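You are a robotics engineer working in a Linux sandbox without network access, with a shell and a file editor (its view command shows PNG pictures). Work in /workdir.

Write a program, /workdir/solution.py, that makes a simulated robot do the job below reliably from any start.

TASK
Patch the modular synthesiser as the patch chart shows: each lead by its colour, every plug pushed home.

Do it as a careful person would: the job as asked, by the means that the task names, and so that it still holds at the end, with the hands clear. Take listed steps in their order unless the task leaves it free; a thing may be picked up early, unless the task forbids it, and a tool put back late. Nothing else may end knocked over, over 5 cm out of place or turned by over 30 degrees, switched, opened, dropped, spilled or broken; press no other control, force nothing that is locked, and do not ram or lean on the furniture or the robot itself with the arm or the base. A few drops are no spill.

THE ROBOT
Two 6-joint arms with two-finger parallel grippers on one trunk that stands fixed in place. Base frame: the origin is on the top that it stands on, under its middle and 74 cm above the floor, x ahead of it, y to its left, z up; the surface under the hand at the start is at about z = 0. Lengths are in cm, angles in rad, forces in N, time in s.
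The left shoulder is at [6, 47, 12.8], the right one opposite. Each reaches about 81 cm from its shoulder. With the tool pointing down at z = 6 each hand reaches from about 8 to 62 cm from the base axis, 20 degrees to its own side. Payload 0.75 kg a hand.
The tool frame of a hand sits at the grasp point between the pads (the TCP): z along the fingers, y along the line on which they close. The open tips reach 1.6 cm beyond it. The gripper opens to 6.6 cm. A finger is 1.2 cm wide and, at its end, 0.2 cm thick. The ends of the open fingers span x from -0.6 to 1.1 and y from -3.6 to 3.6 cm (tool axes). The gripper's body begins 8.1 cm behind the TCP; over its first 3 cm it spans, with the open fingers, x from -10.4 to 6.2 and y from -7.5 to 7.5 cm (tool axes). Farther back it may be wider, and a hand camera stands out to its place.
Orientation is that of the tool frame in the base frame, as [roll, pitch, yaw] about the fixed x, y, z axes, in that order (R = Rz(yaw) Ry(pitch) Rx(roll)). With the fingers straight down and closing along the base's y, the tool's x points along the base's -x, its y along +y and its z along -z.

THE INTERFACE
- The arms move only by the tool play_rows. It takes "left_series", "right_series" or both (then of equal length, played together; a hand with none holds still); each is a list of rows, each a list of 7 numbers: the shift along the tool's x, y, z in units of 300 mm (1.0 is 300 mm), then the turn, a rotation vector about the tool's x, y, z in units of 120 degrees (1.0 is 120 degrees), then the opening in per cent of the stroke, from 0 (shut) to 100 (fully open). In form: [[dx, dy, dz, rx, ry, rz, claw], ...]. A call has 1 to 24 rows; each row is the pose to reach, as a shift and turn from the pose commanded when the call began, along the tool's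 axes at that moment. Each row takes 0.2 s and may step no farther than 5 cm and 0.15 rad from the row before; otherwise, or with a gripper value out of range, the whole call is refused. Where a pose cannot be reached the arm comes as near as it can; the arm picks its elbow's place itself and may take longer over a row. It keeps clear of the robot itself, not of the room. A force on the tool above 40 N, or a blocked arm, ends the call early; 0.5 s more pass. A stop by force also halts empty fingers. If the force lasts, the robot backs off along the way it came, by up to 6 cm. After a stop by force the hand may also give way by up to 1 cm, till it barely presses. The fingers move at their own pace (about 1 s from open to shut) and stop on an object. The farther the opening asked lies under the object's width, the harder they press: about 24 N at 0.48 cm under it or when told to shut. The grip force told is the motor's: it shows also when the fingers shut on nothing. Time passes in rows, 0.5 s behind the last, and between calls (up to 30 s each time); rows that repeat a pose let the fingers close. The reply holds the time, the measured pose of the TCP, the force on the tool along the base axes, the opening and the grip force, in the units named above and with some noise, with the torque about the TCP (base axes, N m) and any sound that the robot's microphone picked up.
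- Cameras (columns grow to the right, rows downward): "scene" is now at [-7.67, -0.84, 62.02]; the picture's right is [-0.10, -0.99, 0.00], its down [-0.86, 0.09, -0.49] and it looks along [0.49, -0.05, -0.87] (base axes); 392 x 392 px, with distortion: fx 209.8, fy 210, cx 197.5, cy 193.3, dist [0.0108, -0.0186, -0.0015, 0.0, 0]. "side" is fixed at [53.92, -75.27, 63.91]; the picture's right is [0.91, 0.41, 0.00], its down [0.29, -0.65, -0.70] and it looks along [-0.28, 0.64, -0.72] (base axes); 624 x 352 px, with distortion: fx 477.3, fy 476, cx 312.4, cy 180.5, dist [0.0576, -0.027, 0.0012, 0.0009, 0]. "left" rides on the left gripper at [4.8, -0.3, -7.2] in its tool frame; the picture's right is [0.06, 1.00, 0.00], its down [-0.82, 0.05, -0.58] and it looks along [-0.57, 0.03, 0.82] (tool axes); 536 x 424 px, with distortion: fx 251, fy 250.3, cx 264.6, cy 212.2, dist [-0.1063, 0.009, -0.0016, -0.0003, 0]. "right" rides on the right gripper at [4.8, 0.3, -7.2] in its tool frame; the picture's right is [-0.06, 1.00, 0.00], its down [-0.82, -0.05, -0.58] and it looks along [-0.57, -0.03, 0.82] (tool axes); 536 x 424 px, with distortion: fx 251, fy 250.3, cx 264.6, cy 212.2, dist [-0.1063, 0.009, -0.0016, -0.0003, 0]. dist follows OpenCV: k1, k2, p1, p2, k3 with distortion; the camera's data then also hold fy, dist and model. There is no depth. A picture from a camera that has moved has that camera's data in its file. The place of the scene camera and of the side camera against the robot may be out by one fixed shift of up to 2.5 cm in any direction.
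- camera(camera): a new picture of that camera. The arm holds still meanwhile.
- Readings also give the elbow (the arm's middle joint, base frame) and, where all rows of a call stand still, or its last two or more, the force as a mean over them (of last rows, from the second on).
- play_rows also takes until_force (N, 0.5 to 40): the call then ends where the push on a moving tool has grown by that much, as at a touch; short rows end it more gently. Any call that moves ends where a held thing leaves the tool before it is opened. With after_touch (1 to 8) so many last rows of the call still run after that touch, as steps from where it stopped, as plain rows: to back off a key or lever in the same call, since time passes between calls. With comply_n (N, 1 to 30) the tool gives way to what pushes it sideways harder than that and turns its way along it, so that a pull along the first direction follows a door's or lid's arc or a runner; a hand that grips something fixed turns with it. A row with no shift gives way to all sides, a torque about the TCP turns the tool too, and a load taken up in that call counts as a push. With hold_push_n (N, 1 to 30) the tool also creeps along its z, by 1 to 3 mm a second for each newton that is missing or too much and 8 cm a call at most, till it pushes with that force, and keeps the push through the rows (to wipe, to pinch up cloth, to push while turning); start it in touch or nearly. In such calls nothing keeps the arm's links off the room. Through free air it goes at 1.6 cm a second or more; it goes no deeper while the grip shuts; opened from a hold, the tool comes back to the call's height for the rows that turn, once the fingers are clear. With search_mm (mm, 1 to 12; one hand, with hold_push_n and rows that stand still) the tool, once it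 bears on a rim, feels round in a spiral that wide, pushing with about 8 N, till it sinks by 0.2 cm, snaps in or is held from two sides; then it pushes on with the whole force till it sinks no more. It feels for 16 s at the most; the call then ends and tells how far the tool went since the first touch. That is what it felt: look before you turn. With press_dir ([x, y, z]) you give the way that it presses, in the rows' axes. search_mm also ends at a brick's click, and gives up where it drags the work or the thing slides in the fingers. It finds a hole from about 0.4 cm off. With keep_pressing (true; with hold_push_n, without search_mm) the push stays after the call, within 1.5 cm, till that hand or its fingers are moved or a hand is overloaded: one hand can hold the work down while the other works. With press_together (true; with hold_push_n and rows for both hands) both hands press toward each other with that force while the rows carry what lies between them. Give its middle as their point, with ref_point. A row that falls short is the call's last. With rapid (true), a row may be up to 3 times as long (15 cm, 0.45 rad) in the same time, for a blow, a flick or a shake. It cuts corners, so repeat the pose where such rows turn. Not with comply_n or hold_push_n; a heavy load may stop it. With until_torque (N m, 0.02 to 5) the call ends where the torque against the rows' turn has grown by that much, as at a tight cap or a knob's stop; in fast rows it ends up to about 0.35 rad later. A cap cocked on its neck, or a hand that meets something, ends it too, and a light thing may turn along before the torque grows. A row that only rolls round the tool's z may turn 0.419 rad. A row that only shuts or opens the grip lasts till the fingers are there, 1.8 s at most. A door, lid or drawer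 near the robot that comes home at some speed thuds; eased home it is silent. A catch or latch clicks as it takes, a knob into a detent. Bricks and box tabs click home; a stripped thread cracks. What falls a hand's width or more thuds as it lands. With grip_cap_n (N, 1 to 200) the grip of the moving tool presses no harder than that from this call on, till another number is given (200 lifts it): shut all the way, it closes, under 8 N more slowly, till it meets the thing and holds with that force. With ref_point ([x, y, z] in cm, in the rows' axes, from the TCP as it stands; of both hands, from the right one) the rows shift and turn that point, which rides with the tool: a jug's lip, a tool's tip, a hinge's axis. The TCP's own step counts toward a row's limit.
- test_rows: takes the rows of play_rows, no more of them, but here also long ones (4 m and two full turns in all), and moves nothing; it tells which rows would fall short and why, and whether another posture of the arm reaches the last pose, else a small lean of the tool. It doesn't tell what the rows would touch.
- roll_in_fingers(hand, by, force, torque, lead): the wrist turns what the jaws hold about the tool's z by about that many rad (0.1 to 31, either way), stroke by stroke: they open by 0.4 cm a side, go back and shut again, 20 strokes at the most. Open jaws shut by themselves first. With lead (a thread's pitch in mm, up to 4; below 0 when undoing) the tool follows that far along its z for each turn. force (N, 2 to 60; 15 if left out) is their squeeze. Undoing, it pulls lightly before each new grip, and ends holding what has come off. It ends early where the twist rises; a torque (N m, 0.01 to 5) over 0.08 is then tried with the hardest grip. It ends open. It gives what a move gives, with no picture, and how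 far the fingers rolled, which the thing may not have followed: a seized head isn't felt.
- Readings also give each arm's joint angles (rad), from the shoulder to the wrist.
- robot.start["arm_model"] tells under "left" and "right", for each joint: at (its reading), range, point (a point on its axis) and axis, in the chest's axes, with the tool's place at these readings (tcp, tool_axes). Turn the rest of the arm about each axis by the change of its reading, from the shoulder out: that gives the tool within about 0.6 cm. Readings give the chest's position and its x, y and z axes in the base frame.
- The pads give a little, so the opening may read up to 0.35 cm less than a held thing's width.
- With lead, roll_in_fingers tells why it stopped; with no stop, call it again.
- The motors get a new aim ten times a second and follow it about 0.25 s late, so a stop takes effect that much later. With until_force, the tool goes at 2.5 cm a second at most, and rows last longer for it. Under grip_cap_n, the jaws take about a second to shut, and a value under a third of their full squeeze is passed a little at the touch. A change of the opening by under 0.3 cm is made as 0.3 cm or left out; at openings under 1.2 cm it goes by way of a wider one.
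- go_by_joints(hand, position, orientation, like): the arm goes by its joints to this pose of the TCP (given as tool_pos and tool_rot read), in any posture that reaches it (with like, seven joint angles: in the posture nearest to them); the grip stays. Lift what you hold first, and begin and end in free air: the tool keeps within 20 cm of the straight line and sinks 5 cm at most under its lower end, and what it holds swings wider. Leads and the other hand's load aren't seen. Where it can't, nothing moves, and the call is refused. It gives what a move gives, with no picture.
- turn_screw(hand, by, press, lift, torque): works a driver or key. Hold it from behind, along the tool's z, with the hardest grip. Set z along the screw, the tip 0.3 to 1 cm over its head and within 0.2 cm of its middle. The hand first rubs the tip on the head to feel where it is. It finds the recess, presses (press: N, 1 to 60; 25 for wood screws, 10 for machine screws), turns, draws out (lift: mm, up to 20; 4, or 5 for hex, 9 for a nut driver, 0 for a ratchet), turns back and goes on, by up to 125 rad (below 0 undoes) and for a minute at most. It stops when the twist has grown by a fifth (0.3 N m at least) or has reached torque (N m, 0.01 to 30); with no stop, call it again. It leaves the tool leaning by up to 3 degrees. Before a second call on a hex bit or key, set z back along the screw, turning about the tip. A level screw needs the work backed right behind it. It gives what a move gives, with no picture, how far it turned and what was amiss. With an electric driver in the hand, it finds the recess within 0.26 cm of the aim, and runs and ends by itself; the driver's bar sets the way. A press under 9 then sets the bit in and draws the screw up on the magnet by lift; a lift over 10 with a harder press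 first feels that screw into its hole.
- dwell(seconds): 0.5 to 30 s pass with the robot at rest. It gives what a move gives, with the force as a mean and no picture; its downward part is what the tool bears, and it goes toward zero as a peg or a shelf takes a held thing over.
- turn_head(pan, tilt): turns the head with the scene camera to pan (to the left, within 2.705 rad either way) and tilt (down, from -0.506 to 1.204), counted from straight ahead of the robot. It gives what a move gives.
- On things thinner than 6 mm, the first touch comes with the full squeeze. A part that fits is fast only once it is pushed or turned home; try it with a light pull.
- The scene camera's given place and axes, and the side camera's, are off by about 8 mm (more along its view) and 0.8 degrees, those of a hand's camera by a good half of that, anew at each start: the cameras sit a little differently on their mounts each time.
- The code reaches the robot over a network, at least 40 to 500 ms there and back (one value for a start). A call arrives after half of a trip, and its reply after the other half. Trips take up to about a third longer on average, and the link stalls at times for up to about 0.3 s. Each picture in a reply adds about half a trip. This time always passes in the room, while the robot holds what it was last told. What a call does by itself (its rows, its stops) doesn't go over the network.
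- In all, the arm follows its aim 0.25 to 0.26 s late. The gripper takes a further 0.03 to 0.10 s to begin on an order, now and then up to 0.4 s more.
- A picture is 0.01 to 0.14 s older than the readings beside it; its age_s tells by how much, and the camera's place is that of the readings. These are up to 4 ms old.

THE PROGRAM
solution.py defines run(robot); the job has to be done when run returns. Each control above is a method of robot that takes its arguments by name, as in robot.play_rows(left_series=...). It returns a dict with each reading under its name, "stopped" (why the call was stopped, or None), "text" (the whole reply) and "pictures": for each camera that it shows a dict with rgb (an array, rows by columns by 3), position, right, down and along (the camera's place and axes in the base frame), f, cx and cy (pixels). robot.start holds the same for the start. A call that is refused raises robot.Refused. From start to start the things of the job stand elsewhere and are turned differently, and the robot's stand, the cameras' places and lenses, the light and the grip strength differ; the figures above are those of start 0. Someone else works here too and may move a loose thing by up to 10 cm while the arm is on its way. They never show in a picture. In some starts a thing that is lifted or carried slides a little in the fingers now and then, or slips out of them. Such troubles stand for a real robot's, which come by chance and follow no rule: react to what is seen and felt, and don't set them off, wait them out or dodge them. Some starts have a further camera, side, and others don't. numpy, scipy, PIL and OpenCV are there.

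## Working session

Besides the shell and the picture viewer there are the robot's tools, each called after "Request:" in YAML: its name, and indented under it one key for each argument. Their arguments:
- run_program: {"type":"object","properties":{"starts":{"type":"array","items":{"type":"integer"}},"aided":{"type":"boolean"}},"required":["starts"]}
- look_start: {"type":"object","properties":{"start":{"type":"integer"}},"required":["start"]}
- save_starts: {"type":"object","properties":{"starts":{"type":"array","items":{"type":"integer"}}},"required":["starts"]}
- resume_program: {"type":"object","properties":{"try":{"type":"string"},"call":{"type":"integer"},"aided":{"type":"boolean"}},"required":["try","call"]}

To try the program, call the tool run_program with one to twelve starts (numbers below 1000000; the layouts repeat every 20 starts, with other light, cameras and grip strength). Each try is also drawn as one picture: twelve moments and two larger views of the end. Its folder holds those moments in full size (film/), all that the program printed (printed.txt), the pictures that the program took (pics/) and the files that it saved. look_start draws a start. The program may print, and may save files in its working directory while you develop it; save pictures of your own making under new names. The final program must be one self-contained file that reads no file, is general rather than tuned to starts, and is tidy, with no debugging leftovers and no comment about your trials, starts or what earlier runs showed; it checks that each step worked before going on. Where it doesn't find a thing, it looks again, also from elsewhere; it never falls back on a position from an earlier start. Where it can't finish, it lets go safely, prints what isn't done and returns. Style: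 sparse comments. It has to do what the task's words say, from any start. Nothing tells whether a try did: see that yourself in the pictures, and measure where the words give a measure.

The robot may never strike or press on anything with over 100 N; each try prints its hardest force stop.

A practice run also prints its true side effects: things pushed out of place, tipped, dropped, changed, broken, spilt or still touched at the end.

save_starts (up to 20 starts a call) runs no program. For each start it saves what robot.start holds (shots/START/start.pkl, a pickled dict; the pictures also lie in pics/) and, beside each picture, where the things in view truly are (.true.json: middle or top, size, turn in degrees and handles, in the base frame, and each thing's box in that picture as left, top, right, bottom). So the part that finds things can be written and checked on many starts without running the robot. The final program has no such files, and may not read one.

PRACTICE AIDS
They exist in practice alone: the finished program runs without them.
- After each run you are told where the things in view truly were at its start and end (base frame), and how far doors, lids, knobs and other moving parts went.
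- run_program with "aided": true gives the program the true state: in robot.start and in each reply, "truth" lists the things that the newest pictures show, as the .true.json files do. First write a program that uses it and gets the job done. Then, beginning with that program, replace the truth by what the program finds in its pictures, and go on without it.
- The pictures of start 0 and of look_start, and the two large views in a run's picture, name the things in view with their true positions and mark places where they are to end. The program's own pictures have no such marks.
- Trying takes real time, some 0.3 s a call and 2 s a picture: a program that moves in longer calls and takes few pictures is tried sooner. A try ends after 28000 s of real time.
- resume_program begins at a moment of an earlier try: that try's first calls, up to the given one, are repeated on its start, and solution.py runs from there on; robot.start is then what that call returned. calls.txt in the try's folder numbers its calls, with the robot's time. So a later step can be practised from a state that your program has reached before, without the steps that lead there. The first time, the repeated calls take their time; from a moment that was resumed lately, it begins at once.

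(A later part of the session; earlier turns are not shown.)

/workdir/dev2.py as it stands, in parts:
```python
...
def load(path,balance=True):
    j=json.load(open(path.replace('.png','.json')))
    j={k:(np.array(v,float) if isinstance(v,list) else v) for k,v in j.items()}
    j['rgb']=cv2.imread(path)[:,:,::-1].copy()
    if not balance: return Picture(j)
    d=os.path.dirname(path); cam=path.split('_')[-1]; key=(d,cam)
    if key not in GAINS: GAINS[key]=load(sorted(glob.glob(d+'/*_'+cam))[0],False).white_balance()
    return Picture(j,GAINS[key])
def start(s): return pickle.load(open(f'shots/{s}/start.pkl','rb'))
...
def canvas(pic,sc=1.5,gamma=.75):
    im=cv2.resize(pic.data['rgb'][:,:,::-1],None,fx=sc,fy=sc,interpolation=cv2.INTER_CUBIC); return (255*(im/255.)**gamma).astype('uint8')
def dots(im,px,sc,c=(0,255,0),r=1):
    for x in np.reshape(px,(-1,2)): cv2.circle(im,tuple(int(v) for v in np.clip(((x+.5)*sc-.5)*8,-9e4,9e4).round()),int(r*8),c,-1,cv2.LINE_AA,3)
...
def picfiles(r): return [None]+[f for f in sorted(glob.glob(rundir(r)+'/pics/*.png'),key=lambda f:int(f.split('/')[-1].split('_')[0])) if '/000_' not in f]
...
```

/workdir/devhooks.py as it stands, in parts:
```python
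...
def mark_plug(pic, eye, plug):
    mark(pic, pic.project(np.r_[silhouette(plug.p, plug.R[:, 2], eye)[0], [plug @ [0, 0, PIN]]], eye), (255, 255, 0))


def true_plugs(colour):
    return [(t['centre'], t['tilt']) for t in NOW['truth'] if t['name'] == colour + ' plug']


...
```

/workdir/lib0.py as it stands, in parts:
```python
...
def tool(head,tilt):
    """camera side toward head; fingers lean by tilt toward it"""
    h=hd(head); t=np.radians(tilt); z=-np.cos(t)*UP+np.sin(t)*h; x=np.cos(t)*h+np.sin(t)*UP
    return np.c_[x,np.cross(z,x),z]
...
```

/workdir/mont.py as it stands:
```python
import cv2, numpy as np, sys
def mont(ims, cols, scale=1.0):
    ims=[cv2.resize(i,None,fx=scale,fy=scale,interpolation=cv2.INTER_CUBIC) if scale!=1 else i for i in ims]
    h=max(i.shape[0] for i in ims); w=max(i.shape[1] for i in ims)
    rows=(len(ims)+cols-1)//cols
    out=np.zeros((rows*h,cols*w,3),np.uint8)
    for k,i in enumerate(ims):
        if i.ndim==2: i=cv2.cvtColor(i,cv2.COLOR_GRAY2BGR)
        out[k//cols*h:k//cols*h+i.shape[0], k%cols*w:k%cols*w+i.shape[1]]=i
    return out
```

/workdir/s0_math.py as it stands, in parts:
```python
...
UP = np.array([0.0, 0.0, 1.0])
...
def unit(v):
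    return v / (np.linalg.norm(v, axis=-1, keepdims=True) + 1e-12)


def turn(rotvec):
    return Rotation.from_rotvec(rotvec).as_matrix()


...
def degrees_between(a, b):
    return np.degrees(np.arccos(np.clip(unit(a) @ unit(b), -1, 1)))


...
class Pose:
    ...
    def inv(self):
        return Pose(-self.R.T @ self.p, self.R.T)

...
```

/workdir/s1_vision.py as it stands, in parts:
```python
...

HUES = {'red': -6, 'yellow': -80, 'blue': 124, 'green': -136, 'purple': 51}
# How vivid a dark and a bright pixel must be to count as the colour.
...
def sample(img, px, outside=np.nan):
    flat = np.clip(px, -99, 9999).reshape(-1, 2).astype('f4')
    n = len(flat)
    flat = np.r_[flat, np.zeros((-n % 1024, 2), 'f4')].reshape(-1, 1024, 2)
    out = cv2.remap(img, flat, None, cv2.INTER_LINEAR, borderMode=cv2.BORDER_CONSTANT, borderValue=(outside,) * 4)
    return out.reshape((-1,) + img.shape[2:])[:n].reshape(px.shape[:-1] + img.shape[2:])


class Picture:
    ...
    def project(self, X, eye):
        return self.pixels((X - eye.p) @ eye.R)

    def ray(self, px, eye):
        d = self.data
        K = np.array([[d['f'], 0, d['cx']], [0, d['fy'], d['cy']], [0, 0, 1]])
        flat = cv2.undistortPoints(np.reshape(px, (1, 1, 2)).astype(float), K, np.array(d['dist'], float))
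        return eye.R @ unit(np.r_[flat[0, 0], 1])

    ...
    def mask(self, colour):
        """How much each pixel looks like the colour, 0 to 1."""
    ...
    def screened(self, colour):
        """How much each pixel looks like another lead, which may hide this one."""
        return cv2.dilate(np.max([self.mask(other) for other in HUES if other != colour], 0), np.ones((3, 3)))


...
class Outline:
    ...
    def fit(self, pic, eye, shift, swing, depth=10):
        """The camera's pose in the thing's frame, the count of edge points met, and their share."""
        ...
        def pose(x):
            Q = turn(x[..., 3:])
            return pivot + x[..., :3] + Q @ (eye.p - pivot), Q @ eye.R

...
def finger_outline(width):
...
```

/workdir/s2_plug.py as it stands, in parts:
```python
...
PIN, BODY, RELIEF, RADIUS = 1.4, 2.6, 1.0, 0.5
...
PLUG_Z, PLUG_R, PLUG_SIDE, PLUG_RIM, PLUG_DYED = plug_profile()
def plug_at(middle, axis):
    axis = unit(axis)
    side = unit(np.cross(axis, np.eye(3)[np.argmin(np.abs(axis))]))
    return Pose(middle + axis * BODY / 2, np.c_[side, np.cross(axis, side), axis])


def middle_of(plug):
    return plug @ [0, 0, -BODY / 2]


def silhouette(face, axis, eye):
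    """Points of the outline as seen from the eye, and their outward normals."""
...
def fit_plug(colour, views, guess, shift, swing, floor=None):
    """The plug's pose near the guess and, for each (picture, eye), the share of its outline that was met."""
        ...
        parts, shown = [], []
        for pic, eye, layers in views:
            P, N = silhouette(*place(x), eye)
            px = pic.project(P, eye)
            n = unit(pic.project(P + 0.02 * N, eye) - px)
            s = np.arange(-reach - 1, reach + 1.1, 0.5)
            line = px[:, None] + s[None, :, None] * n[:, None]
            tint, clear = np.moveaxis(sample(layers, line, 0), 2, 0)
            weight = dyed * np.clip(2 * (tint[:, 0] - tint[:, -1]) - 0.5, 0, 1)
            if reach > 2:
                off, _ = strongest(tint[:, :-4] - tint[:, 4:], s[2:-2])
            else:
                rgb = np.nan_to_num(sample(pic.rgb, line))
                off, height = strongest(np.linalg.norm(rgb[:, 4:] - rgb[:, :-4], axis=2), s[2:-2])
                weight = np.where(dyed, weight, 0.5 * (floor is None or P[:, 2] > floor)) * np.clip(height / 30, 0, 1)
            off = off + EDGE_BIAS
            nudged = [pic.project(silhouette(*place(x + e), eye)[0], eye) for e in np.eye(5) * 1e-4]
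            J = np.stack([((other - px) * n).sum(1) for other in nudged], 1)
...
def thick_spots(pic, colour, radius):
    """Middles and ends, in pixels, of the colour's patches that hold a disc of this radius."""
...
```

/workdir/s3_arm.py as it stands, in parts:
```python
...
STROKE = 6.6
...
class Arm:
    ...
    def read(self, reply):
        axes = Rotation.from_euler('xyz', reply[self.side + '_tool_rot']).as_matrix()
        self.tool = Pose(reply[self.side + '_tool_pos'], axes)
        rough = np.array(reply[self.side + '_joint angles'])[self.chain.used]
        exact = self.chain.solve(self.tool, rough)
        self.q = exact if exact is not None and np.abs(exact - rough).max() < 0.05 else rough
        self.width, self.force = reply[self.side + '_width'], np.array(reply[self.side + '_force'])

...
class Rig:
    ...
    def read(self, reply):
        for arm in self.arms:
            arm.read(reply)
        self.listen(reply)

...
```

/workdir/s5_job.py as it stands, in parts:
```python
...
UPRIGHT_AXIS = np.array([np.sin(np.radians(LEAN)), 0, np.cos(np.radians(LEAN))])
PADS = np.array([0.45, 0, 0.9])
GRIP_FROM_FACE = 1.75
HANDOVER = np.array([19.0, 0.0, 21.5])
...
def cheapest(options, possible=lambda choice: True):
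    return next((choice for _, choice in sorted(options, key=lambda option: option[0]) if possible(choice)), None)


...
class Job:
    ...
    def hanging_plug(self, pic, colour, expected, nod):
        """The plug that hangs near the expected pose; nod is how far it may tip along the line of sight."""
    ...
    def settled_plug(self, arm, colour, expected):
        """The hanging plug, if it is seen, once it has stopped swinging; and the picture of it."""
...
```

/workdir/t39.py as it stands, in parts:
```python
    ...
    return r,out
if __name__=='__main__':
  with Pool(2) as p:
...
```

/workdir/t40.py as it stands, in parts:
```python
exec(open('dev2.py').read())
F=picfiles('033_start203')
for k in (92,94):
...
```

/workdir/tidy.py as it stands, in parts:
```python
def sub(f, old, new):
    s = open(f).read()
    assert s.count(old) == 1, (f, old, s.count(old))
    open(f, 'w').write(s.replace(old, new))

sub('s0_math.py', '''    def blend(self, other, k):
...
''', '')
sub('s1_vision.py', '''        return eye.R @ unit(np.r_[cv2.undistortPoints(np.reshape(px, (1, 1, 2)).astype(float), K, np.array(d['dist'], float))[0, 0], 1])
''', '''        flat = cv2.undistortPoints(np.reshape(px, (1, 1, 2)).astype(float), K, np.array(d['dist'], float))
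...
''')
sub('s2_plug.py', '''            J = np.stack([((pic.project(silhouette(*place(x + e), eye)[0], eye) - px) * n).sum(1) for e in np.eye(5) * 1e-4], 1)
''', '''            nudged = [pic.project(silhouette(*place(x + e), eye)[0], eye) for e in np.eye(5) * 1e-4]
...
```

```bash
cd /workdir && cat > t44.py <<'EOF'
exec(open('dev2.py').read())
S=start(0); MOUNT={s:Arm(S,s).mount for s in ('left','right')}
EYES={}
def eye_of(r,side):
    if (r,side) not in EYES:
        F=picfiles(r); EYES[r,side]=finger_outline(STROKE).fit(load(F[1 if side=='left' else 2]),MOUNT[side],0.55,0.008)[0]
    return EYES[r,side]
NOM=plug_at(PADS+(GRIP_FROM_FACE-BODY/2)*UPRIGHT_AXIS,UPRIGHT_AXIS)
def crop(pic,eye,plug,col,text):
    px=pic.project(silhouette(plug.p,plug.R[:,2],eye)[0],eye); m=pic.mask(col); x0,y0=225,90
    A=(255*(pic.data['rgb'][y0:y0+160,x0:x0+80,::-1]/255.)**.55).astype('u1'); B=(np.dstack([m,m,np.maximum(m,.5*pic.screened(col))])[y0:y0+160,x0:x0+80]*255).astype('u1')
    i=cv2.resize(np.hstack([A,B]),None,fx=2.2,fy=2.2,interpolation=cv2.INTER_CUBIC)
    dots(i,px-[x0,y0],2.2,(0,255,255),.8); dots(i,px-[x0-80,y0],2.2,(255,0,255),1)
    cv2.putText(i,text,(4,16),0,0.5,(0,0,255),1); return i
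CASES=[('033_start203','blue',(92,94,116,171,173,403,409)),('033_start206','red',(30,32,34,36,38))]
if __name__=='__main__':
    ims=[]
    for r,col,ks in CASES:
        F=picfiles(r)
        for k in ks:
            pic=load(F[k]); eye=eye_of(r,F[k].split('_')[-1][:-4])
            for sh,sw in ((.25,.1),(.7,.2)):
                plug,(s,)=fit_plug(col,[(pic,eye)],NOM,sh,sw)
                a=np.degrees(np.arctan2(plug.R[0,2],plug.R[2,2])); print(r,k,round(s,2),plug.p.round(2),a.round())
            ims.append(crop(pic,eye,plug,col,f'{k} {s:.2f} {a:.0f}'))
    cv2.imwrite('v/a.png',mont(ims,4))
EOF
python3 t44.py
```

```text
033_start203 92 0.49 [1.82 0.01 2.  ] 50.0
033_start203 92 0.51 [1.8  0.03 1.95] 53.0
033_start203 94 0.14 [1.8  0.09 2.01] 50.0
033_start203 94 0.3 [1.76 0.07 1.99] 49.0
033_start203 116 0.19 [ 1.78 -0.13  2.03] 50.0
033_start203 116 0.17 [ 1.6  -0.16  2.2 ] 50.0
033_start203 171 0.49 [2.07 0.01 2.11] 50.0
033_start203 171 0.49 [2.1  0.04 2.  ] 51.0
033_start203 173 0.3 [ 2.07 -0.03  2.06] 50.0
033_start203 173 0.28 [2.02 0.09 2.25] 51.0
033_start203 403 0.16 [1.74 0.4  1.99] 50.0
033_start203 403 0.3 [0.63 0.18 0.81] 49.0
033_start203 409 0.07 [1.8  0.15 2.01] 50.0
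033_start203 409 0.05 [1.97 0.21 1.83] 50.0
033_start206 30 0.78 [2.12 0.07 2.04] 49.0
033_start206 30 0.8 [2.1  0.06 2.02] 46.0
033_start206 32 0.5 [ 1.55 -0.28  2.06] 52.0
033_start206 32 0.44 [ 2.07 -0.09  0.63] 51.0
033_start206 34 0.52 [ 1.51 -0.3   1.98] 51.0
033_start206 34 0.56 [ 1.2  -0.42  2.83] 49.0
033_start206 36 0.48 [ 1.78 -0.32  2.09] 51.0
033_start206 36 0.5 [ 1.59 -0.36  2.23] 50.0
033_start206 38 0.54 [ 1.78 -0.3   2.02] 52.0
033_start206 38 0.46 [ 1.33 -0.4   2.41] 49.0
```

View /workdir/v/a.png

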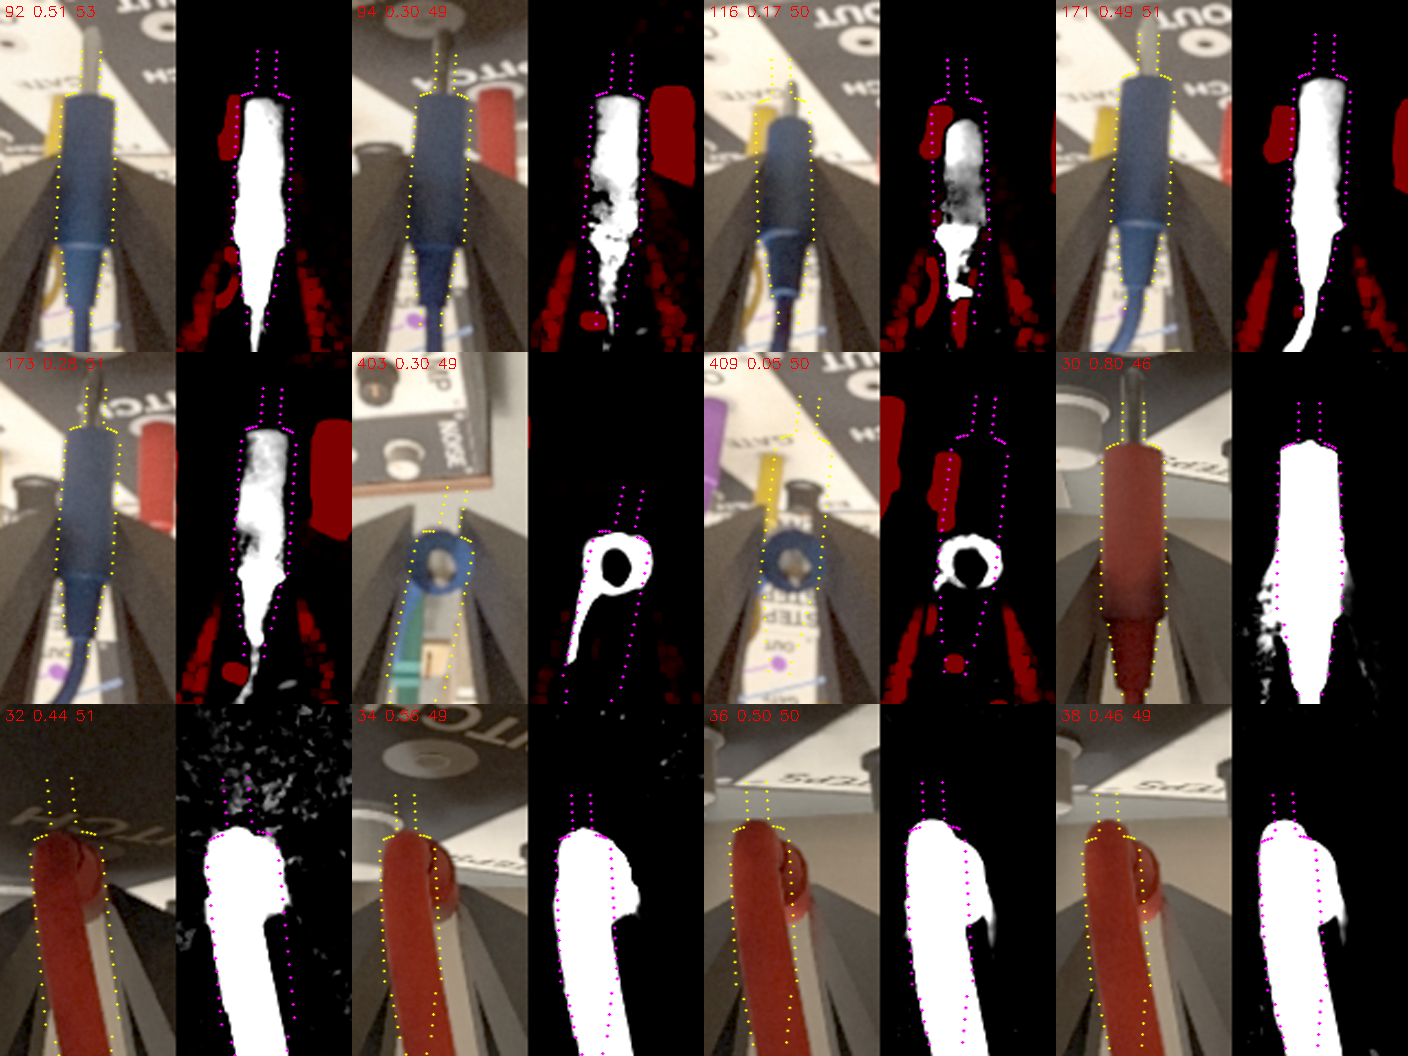

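```bash
cd /workdir && cat t37.py; nproc; python3 - <<'EOF'
import pickle,numpy as np
C=pickle.load(open('/workdir/held.pkl','rb'))
P=np.array([c['p'] for c in C]); A=np.array([c['axis'] for c in C]); G=P-1.75*A
np.set_printoptions(precision=2,suppress=True)
q=[0,.5,2,10,50,90,98,99.5,100]
print('y at pads',np.percentile(G[:,1],q)); print('axis y',np.percentile(A[:,1],q)); print('angle',np.percentile(np.degrees(np.arctan2(A[:,0],A[:,2])),q))
d=P-[.45,0,.9]; print('axial',np.percentile((d*A).sum(1),q)); print('across',np.percentile(d[:,0]*A[:,2]-d[:,2]*A[:,0],q))
EOF
```

```text
exec(open('dev2.py').read())
import re
from multiprocessing import Pool
note=mark_plug=true_plugs=lambda *a:None
num=lambda s:np.array([float(x) for x in re.findall(r'-?\d+\.?\d*',s)])
def eye_of(pic,LG,k):
    M=[e['marks'][0] for e in LG if 'marks' in e and e['pic']==k and e['marks'][1]==(0,255,0)]
    if not M: return None
    px=M[0]; d=pic.data; ok=(np.abs(px-[268,212])<[300,240]).all(1)
    K=np.array([[d['f'],0,d['cx']],[0,d['fy'],d['cy']],[0,0,1]])
    _,rv,tv=cv2.solvePnP(PANEL.P[ok],px[ok].astype(float),K,np.array(d['dist']),flags=cv2.SOLVEPNP_SQPNP)
    rv,tv=cv2.solvePnPRefineLM(PANEL.P[ok],px[ok].astype(float),K,np.array(d['dist']),rv,tv)
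    return Pose(tv[:,0],turn(rv[:,0])).inv()
def cases(r):
    d='runs/'+r; F=picfiles(r); LG=runlog(r); L={e['pic']:e for e in LG if 'look' in e}
    lines=[l.replace('np.float64','') for l in open(d+'/notes.txt')]
    col='green' if r.endswith('73') else 'purple'; cols=[]
    for l in lines[::-1]:
        m=re.search(r'CHECKPOINT (red|yellow|blue|green|purple)',l)
        if m: col=m[1]
        cols.append(col)
    held={}; done=set()
    for l,col in zip(lines,cols[::-1]):
        m=re.match(r'\[\d+ p(\d+)\] (taken|plug) (.*)',l)
        if not m: continue
        k=int(m[1])
        if m[2]=='taken':
            v=num(m[3]); a=np.radians(v[4]); ax=np.array([np.sin(a),0,np.cos(a)]); held[L[k]['look']]=plug_at(v[1:4]-ax*BODY/2,ax); continue
        side=L[k-1]['look']; sh=num(m[3].split('in hand')[0]); v=num(m[3].split('in hand')[1])
        if k not in done and side in held:
            done.add(k)
            views=[]
            for j in (k-1,k):
                pic=load(F[j]); e=eye_of(pic,LG,j)
                if e: views.append((pic,e))
            mount=Pose(*L[k-1]['tool']).inv()@Pose(*L[k-1]['eye'])
            if len(views)==2: yield k,col,views,views[0][1]@mount.inv(),held[side],sh,v
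        if sh[0]>.4: held[side]=plug_at(v[:3]-v[3:6]*BODY/2,v[3:6])
def one(r):
    out=[]
    for k,col,views,tool,held,sh,v in cases(r):
        plug,shares=fit_plug(col,views,tool@held,0.25,0.1,floor=0.1)
        out.append((k,col[0],sh,np.array(shares),np.linalg.norm(plug.p-v[6:9]),np.linalg.norm(plug.R[:2,2]-v[9:11])))
    return r,out
if __name__=='__main__':
  with Pool(2) as p:
    for r,out in p.map(one,[os.path.basename(d) for a in sys.argv[1:] for d in sorted(glob.glob(f'runs/{a}*'))]):
        np.set_printoptions(precision=2)
        print(r,len(out),np.mean([o[2] for o in out],0),np.mean([o[3] for o in out],0),np.median([o[4:] for o in out],0))
        for o in out:
            if o[3][0]<.5 or o[4]>.12 or o[5]>.05 or o[2][0]<.45: print('   ',*o[:4],np.array(o[4:]))
2
y at pads [-0.26 -0.2  -0.15 -0.03  0.    0.04  0.05  0.07  0.18]
axis y [-0.11 -0.09 -0.04 -0.01  0.    0.03  0.08  0.12  0.14]
angle [34.8  36.87 39.73 46.22 52.33 58.06 63.69 68.41 72.47]
axial [1.08 1.3  1.4  1.5  1.85 2.14 2.31 2.48 2.71]
across [-0.95 -0.64 -0.53 -0.26  0.15  0.38  0.47  0.58  0.84]
```

```bash
cd /workdir && python3 - <<'EOF'
def sub(f, old, new):
    s = open(f).read()
    assert s.count(old) == 1, (f, old, s.count(old))
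    open(f, 'w').write(s.replace(old, new))
open('sub.py','w').write('''def sub(f, old, new):
    s = open(f).read()
    assert s.count(old) == 1, (f, old, s.count(old))
    open(f, 'w').write(s.replace(old, new))
''')
sub('s1_vision.py',"'blue': 124","'blue': 118")
sub('s2_plug.py',"""            weight = dyed * np.clip(2 * (tint[:, 0] - tint[:, -1]) - 0.5, 0, 1)
""","""            inside = np.maximum(tint[:, 0], sample(layers, pic.project(P - 0.3 * PLUG_R[:, None] * N, eye), 0)[:, 0])
            weight = dyed * np.clip(2 * (inside - tint[:, -1]) - 0.5, 0, 1)
""")
EOF
python3 t44.py; time python3 t37.py 031_start101 031_start93 031_start89 030_start64
```

```text
033_start203 92 0.69 [1.76 0.03 2.  ] 51.0
033_start203 92 0.66 [1.8  0.03 1.93] 52.0
033_start203 94 0.65 [1.82 0.07 1.96] 50.0
033_start203 94 0.62 [1.69 0.03 2.12] 45.0
033_start203 116 0.28 [ 1.8  -0.1   2.02] 50.0
033_start203 116 0.14 [ 1.54 -0.17  1.44] 49.0
033_start203 171 0.76 [2.06 0.02 2.12] 49.0
033_start203 171 0.82 [1.98 0.04 2.21] 45.0
033_start203 173 0.57 [ 2.1  -0.02  1.97] 51.0
033_start203 173 0.69 [1.9  0.05 2.52] 44.0
033_start203 403 0.18 [ 1.84 -0.29  2.04] 50.0
033_start203 403 0.34 [0.71 0.18 0.74] 55.0
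033_start203 409 0.1 [1.79 0.18 2.01] 50.0
033_start203 409 0.05 [ 2.03 -0.    1.81] 49.0
033_start206 30 0.78 [2.12 0.07 2.04] 49.0
033_start206 30 0.8 [2.1  0.06 2.02] 46.0
033_start206 32 0.54 [ 1.56 -0.27  2.04] 52.0
033_start206 32 0.44 [ 2.11 -0.1   0.72] 56.0
033_start206 34 0.5 [ 1.5  -0.31  2.  ] 51.0
033_start206 34 0.56 [ 1.23 -0.41  2.72] 49.0
033_start206 36 0.48 [ 1.8  -0.31  2.05] 51.0
033_start206 36 0.5 [ 1.52 -0.38  2.37] 49.0
033_start206 38 0.5 [ 1.78 -0.3   2.04] 52.0
033_start206 38 0.46 [ 1.29 -0.42  2.49] 48.0
031_start101 32 [0.71 0.43] [0.78 0.43] [0.01 0.  ]
    93 b [0.24 0.55] [0.46 0.61] [0.01 0.01]
    103 b [0.39 0.31] [0.71 0.33] [0.01 0.02]
    113 b [0.41 0.42] [0.82 0.36] [0.03 0.01]
031_start93 33 [0.71 0.48] [0.76 0.48] [0.01 0.  ]
031_start89 35 [0.77 0.5 ] [0.8 0.5] [0.01 0.  ]
    25 r [0.46 0.56] [0.46 0.56] [0.01 0.01]
    29 r [0.44 0.54] [0.49 0.54] [0. 0.]
    161 p [0.83 0.3 ] [0.91 0.24] [0.03 0.06]
030_start64 29 [0.65 0.5 ] [0.72 0.5 ] [0.01 0.01]
    98 b [0.37 0.46] [0.75 0.36] [0.11 0.01]
    100 b [0.43 0.5 ] [0.7  0.54] [0.02 0.01]
real	0m18.329s
user	0m33.846s
sys	0m0.294s
```

```bash
cd /workdir && sed -n 275,420p s5_job.py
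```

```text
            if arm.holds:
                self.let_go(arm)

    # ------------------------------------------------------------ from hand to hand

    def high_pose(self, arm):
        """The tool pose from which the lead's other plug hangs at the hand-over place."""
        angle, heading = grip_angle(arm), -100 * arm.sign
        above, lean = (np.interp(abs(angle), [LEAN, 90], span) for span in ([16.5, 20.5], [17, 32]))
        place = HANDOVER + above * UP - 5.7 * (angle > 0) * toward(heading)
        return arm.first_reached([Pose(place, tool_axes(heading, lean + more)) for more in (0, 5, 10, 15, 20)])

    def facing(self, arm, heading, lean, roll=0.33):
        """Tool axes for taking a hanging plug; rolled, so that the hand's bracket passes the cable."""
        return turn(roll * arm.sign * toward(-heading * arm.sign)) @ tool_axes(-heading * arm.sign, lean)

    def low_pose(self, R, plug, back=0.0):
        return Pose(plug @ [0, 0, -GRIP_FROM_FACE] - R @ PADS - back * unit(np.cross(R[:, 1], UP)), R)

    def hanging_plug(self, pic, colour, expected, nod):
        """The plug that hangs near the expected pose; nod is how far it may tip along the line of sight."""
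        found = []
        distance = np.linalg.norm(middle_of(expected) - pic.pose.p)
        for size in (0.36, 0.24):
            for spot in thick_spots(pic, colour, size * pic.data['f'] / distance)[:4]:
                sight, end = (pic.ray(px, pic.pose) for px in spot)
                middle, across = pic.pose.p + distance * sight, unit(np.cross(sight, end))
                axis = unit(expected.R[:, 2] - across * (across @ expected.R[:, 2]))
                if np.linalg.norm(middle - middle_of(expected)) < 9:
                    guess = Pose(middle + axis * BODY / 2, np.c_[across, np.cross(axis, across), axis])
                    plug, (share,) = fit_plug(colour, [(pic, pic.pose)], guess, [0.4, 2, 1], [0.1, nod])
                    mark_plug(pic, pic.pose, plug)  #dev
                    note('hanging', size, middle_of(plug), plug.R[:, 2], share, true_plugs(colour))  #dev
                    if share > 0.5 and abs(plug.R[:, 2] @ sight) < 0.85:
                        found.append((0.04 * np.linalg.norm(plug.p - expected.p) - share, plug))
            if found:
                return cheapest(found)

    def settled_plug(self, arm, colour, expected):
        """The hanging plug, if it is seen, once it has stopped swinging; and the picture of it."""
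        plug = None
        for look in range(7):
            before, pic = plug, self.rig.look(arm)
            plug = self.hanging_plug(pic, colour, expected, 0.15)
            if look and (plug is before or plug and before and plug.gap(before)[0] < 0.3):
                break
            self.rig.wait(3 if look else 0.5)
        return plug, pic

    def spot_hanging(self, arm, colour):
        """The hanging plug's pose from two points of view, since one alone leaves its slant open."""
        rig, holder = self.rig, self.rig.other(arm)
        plug, planes = plug_at(HANDOVER, -UP), []
        for heading, lean, back, up in ((72, 26, 8.5, 3), (45, 55, 5, 0), (58, 40, 6, 3), (80, 20, 9, -1)):
            tool = self.low_pose(self.facing(arm, heading, lean), plug, back).moved(up * UP)
            if not arm.reaches(tool) or self.room.gaps(tool).min() < 1.5:
                continue
            self.travel({holder: self.high_pose(holder), arm: tool}, speed=3.5)
            if not holder.holds:
                return None
            seen, pic = self.settled_plug(arm, colour, plug)
            if seen:
                plug = seen
                planes.append(unit(np.cross(plug.p - pic.pose.p, plug.R[:, 2])))
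            if len(planes) == 2:
                axis = np.linalg.lstsq(np.r_[planes, 0.04 * np.eye(3)], np.r_[0, 0, 0.04 * plug.R[:, 2]], rcond=None)[0]
                return self.hanging_plug(pic, colour, plug_at(middle_of(plug), axis), 0.015)

    def taking_axes(self, arm, plug):
        holder, axis = self.rig.other(arm), plug.R[:, 2]
        options = []
        for heading in (55, 70, 85, 100, 40):
            for lean in range(35, 81, 3):
                for roll in (0.33, 0.48, 0.18, -0.33, -0.48):
                    R = self.facing(arm, heading, lean, roll)
                    x, y, z = axis @ R
                    cost = ((np.degrees(np.arctan2(x, z)) - LEAN) / 6) ** 2 + (y / 0.4) ** 4 + ((heading - 55) / 30) ** 2
                    if cost < 14:
                        cost += 7 * sum(np.linalg.norm(turn_of(old.T @ R)) < 0.45 for old in self.missed)
                        options.append((cost + (max(LEAN - lean, 0) / 5) ** 2 + (abs(roll) < 0.2) * 3 + (roll < 0) * 2, R))

        def possible(R):
            tools = [self.low_pose(R, plug, back) for back in (0, 3)]
            return all(hands_apart(tool, holder.tool) > 2 and self.room.gaps(tool).min() > 2 and arm.reaches(tool)
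                       for tool in tools)

        return cheapest(options, possible)

    def close_in(self, arm, colour, plug, R, short):
        """Brings the open pads round the hanging plug; returns its pose and the tool's axes."""
        rig, holder = self.rig, self.rig.other(arm)
        for look in range(3):
            goal = self.low_pose(R, plug, short)
            note('take', *arm.tool.gap(goal), hands_apart(goal, holder.tool))  #dev
            if hands_apart(goal, holder.tool) < 1 or not holder.holds:
                raise Setback('the hanging plug has got away')
            rig.go(arm, goal, speed=2)
            seen = self.hanging_plug(rig.look(arm), colour, plug, 0.015)
            if not seen and short > 2:
                raise Setback('the hanging plug has got away')
            plug = seen or plug
            if short > 2 or arm.tool.gap(self.low_pose(R, plug, short))[0] < 0.35:
                break
            # A plug that gives way is being pushed along by its cable: lean the hand back from it.
            leaning = turn(-0.11 * R[:, 1]) @ R
            given = (self.low_pose(R, plug, short).p - goal.p) @ R[:, 2]
            if not look and given > 0.45 and arm.reaches(self.low_pose(leaning, plug, short)):
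                note('leaning back')  #dev
                R = leaning
        return plug, R

    def take(self, arm, colour):
        """Takes the plug that hangs from the other hand."""
        rig, holder = self.rig, self.rig.other(arm)
        arm.opening = STROKE
        if holder.tool.p[2] < 33:
            self.lift(holder)
        plug = self.spot_hanging(arm, colour)
        R = plug and self.taking_axes(arm, plug)
        if R is None:
            raise Setback('no plug hangs where it can be taken')
        note('axes', heading_of(R[:, 2]), degrees_between(R[:, 2], -UP), plug.R[:, 2] @ R)  #dev
        wide = [self.low_pose(axes, plug, 9.5) for axes in (arm.tool.R, R)]
        wide = [tool for tool in wide if arm.reaches(tool) and self.room.gaps(tool).min() > 1.5]
        if wide and arm.tool.gap(wide[-1])[1] > 0.7:
            note('wide turn', len(wide))  #dev
            rig.go(arm, *wide, speed=3)
        self.missed.append(R)
        plug, R = self.close_in(arm, colour, plug, R, 3)
        arm.opening = 3.2
        for short in (0.25, 0.7):
            plug, R = self.close_in(arm, colour, plug, R, short)
            rig.grip(arm, 0)
            arm.plug, arm.upright = between_pads(arm.tool.inv() @ plug), True
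            note('taken', arm.width, arm.plug.p, grip_angle(arm))  #dev
            if arm.width > 0.7:
                self.missed.clear()
                return
            behind_pads = arm.width > 0.42
            rig.grip(arm, 3.2)
            if not behind_pads:
                break
        raise Setback('the hanging plug was missed')

    def abreast(self, arm, height):
        return Pose([HANDOVER[0], 7.5 * arm.sign, np.clip(height, 25, 36)], tool_axes(-55 * arm.sign, 33))
```

```bash
cd /workdir && python3 - <<'EOF'
from sub import sub
s=open('s5_job.py').read()
a=s.index('    def hanging_plug('); b=s.index('    def settled_plug(')
new='''    def hanging_plug(self, pic, colour, expected, nod):
        """The plug that hangs near the expected pose; nod is how far it may tip along the line of sight."""
        found = []
        distance = np.linalg.norm(middle_of(expected) - pic.pose.p)
        for size in (0.36, 0.24):
            for spot in thick_spots(pic, colour, size * pic.data['f'] / distance)[:4]:
                sight, end = (pic.ray(px, pic.pose) for px in spot)
                middle, across = pic.pose.p + distance * sight, unit(np.cross(sight, end))
                axes = [unit(expected.R[:, 2] - across * (across @ expected.R[:, 2]))]
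                axes += [turn(across * angle) @ sight for angle in (0.8, 1.6, 2.4, -0.8, -1.6, -2.4) if nod > 0.1]
                for axis in axes if np.linalg.norm(middle - middle_of(expected)) < 10 else ():
                    guess = Pose(middle + axis * BODY / 2, np.c_[across, np.cross(axis, across), axis])
                    plug, (share,) = fit_plug(colour, [(pic, pic.pose)], guess, [0.4, 2, 1], [0.1, nod])
                    mark_plug(pic, pic.pose, plug)  #dev
                    note('hanging', size, middle_of(plug), plug.R[:, 2], share, true_plugs(colour))  #dev
                    if share > 0.5 and abs(plug.R[:, 2] @ sight) < 0.85:
                        surprise = 0.04 * np.linalg.norm(plug.p - expected.p) - 0.1 * plug.R[:, 2] @ expected.R[:, 2]
                        found.append((surprise - share, plug))
                    if share > 0.75 and axis is axes[0]:
                        break
            if found:
                return cheapest(found)

'''
open('s5_job.py','w').write(s[:a]+new+s[b:])
EOF
cat > t45.py <<'EOF'
exec(open('t44.py').read().split("if __name__")[0])
note=mark_plug=true_plugs=lambda *a:None
def look(r,k):
    f=picfiles(r)[k]; side=f.split('_')[-1][:-4]; pic=load(f)
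    pic.tool=pic.pose@MOUNT[side].inv(); pic.pose=pic.tool@eye_of(r,side); return pic
job=object.__new__(Job)
if __name__=='__main__':
  ims=[]
  for a in sys.argv[1:]:
    r,col,ks=a.split(':'); r=r.replace('_','_start'); plug,planes=plug_at(HANDOVER,-UP),[]
    for k in map(int,ks.split(',')):
        pic=look(r,k); t=time.time(); seen=job.hanging_plug(pic,col,plug,0.15)
        im=canvas(pic,2)
        if seen:
            plug=seen; planes.append(unit(np.cross(plug.p-pic.pose.p,plug.R[:,2])))
            sh=fit_plug(col,[(pic,pic.pose)],plug,.01,.001)[1][0]
            print(r,k,middle_of(plug).round(1),plug.R[:,2].round(2),'tilt',degrees_between(plug.R[:,2],-UP).round(),'share',round(sh,2),'t',round(time.time()-t,1))
            dots(im,pic.project(np.r_[silhouette(plug.p,plug.R[:,2],pic.pose)[0],[plug@[0,0,PIN]]],pic.pose),2,(0,255,255),.8)
            if len(planes)>=2:
                axis=np.linalg.lstsq(np.r_[planes,0.04*np.eye(3)],np.r_[[0]*len(planes),0.04*plug.R[:,2]],rcond=None)[0]
                p2=job.hanging_plug(pic,col,plug_at(middle_of(plug),axis),0.015)
                print('    two views',unit(axis).round(2),p2 and (middle_of(p2).round(1),fit_plug(col,[(pic,pic.pose)],p2,.01,.001)[1][0].round(2)))
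        else: print(r,k,'none',round(time.time()-t,1))
        c=(pic.project(middle_of(plug),pic.pose)*2).astype(int); c=np.clip(c,[120,120],[950,720]); im=im[c[1]-120:c[1]+120,c[0]-120:c[0]+120].copy()
        cv2.putText(im,f'{r[-3:]} {k}',(4,16),0,0.5,(0,0,255),1); ims.append(im)
  cv2.imwrite('v/a.png',mont(ims,6))
EOF
python3 t45.py 033_203:blue:101,103 033_203:blue:123,126,128,130 033_203:blue:137,139 033_203:blue:144,147,149,151 033_203:blue:370,372,374,376 033_203:blue:394,397 033_206:red:47,50,53,56 033_206:red:12,14
```

```text
033_start203 101 [18.4  0.1 19.4] [-0.36 -0.42 -0.84] tilt 33.0 share 0.63 t 0.2
033_start203 103 [18.9 -0.1 20.7] [-0.36 -0.42 -0.83] tilt 34.0 share 0.88 t 0.1
    two views [-0.41 -0.37 -0.83] (array([18.9, -0.1, 20.6]), np.float64(0.88))
033_start203 123 [17.9 -1.1 19.8] [0.4  0.7  0.59] tilt 126.0 share 0.38 t 0.3
033_start203 126 [18.5 -0.7 21.3] [-0.86  0.22 -0.45] tilt 63.0 share 0.66 t 0.3
    two views [-0.47  0.78  0.42] None
033_start203 128 [18.6 -0.7 20.6] [-0.95  0.3   0.13] tilt 98.0 share 0.42 t 0.5
    two views [-0.17  0.8   0.57] None
033_start203 130 none 0.5
033_start203 137 [17.  -0.2 21.8] [-0.3  -0.75 -0.6 ] tilt 53.0 share 0.4 t 0.3
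033_start203 139 [18.3 -0.4 23.1] [-0.32 -0.71 -0.63] tilt 51.0 share 0.82 t 0.1
    two views [-0.14 -0.8  -0.59] (array([18.3, -0.5, 23.1]), np.float64(0.84))
033_start203 144 [15.3  1.8 19.6] [ 0.38  0.18 -0.91] tilt 25.0 share 0.8 t 0.3
033_start203 147 [15.8  0.9 18.9] [ 0.25  0.26 -0.93] tilt 21.0 share 0.72 t 0.1
    two views [ 0.33  0.37 -0.87] (array([15.8,  0.8, 18.8]), np.float64(0.84))
033_start203 149 [15.3  1.9 19.5] [ 0.34  0.32 -0.88] tilt 28.0 share 0.94 t 0.1
    two views [ 0.33  0.37 -0.87] (array([15.3,  2.1, 19.3]), np.float64(0.88))
033_start203 151 [16.   1.1 18.9] [ 0.16  0.16 -0.97] tilt 13.0 share 0.58 t 0.3
    two views [ 0.33  0.37 -0.87] (array([15.8,  0.8, 18.8]), np.float64(0.88))
033_start203 370 [17.7 -1.8 24.2] [ 0.75 -0.46 -0.47] tilt 62.0 share 0.7 t 0.1
033_start203 372 [17.9 -1.  25.7] [ 0.61  0.77 -0.19] tilt 79.0 share 0.84 t 0.3
    two views [ 0.61  0.77 -0.19] (array([17.9, -1. , 25.7]), np.float64(0.86))
033_start203 374 [17.7 -0.7 25.2] [ 0.65  0.75 -0.11] tilt 84.0 share 0.91 t 0.1
    two views [ 0.67  0.72 -0.18] (array([17.7, -0.7, 25.2]), np.float64(0.91))
033_start203 376 [17.1 -1.  24.8] [ 0.65  0.75 -0.12] tilt 83.0 share 0.86 t 0.1
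    two views [ 0.69  0.7  -0.18] (array([17.1, -1.1, 24.8]), np.float64(0.99))
033_start203 394 [17.3  0.6 19.2] [ 0.05 -1.    0.03] tilt 92.0 share 0.72 t 0.3
033_start203 397 [18.7 -1.1 18.4] [-0.45 -0.47  0.76] tilt 139.0 share 0.69 t 0.3
    two views [-0.39 -0.44  0.81] (array([18.6, -1.2, 18.6]), np.float64(0.59))
033_start206 47 [19.2 -4.8 23.7] [-0.16 -0.07 -0.98] tilt 10.0 share 0.94 t 0.6
033_start206 50 [19.6 -5.6 23.1] [-0.16 -0.08 -0.98] tilt 11.0 share 0.93 t 0.4
    two views [-0.15 -0.09 -0.98] (array([19.7, -5.6, 23.1]), np.float64(0.93))
033_start206 53 [20.1 -5.9 22.9] [-0.12 -0.13 -0.98] tilt 10.0 share 0.82 t 0.4
    two views [-0.15 -0.09 -0.98] (array([20.1, -5.9, 22.9]), np.float64(0.84))
033_start206 56 [16.4  3.  21.8] [-0.61 -0.73 -0.31] tilt 72.0 share 0.5 t 0.3
    two views [-0.11 -0.15 -0.98] (array([17.1,  3.8, 21.6]), np.float64(0.6))
033_start206 12 [20.6 -0.9 21.8] [ 0.04  0.01 -1.  ] tilt 2.0 share 0.98 t 0.1
033_start206 14 [20.8 -0.8 21.7] [ 0.07  0.09 -0.99] tilt 6.0 share 0.94 t 0.1
    two views [ 0.1   0.12 -0.99] (array([20.8, -0.9, 21.7]), np.float64(0.94))
```

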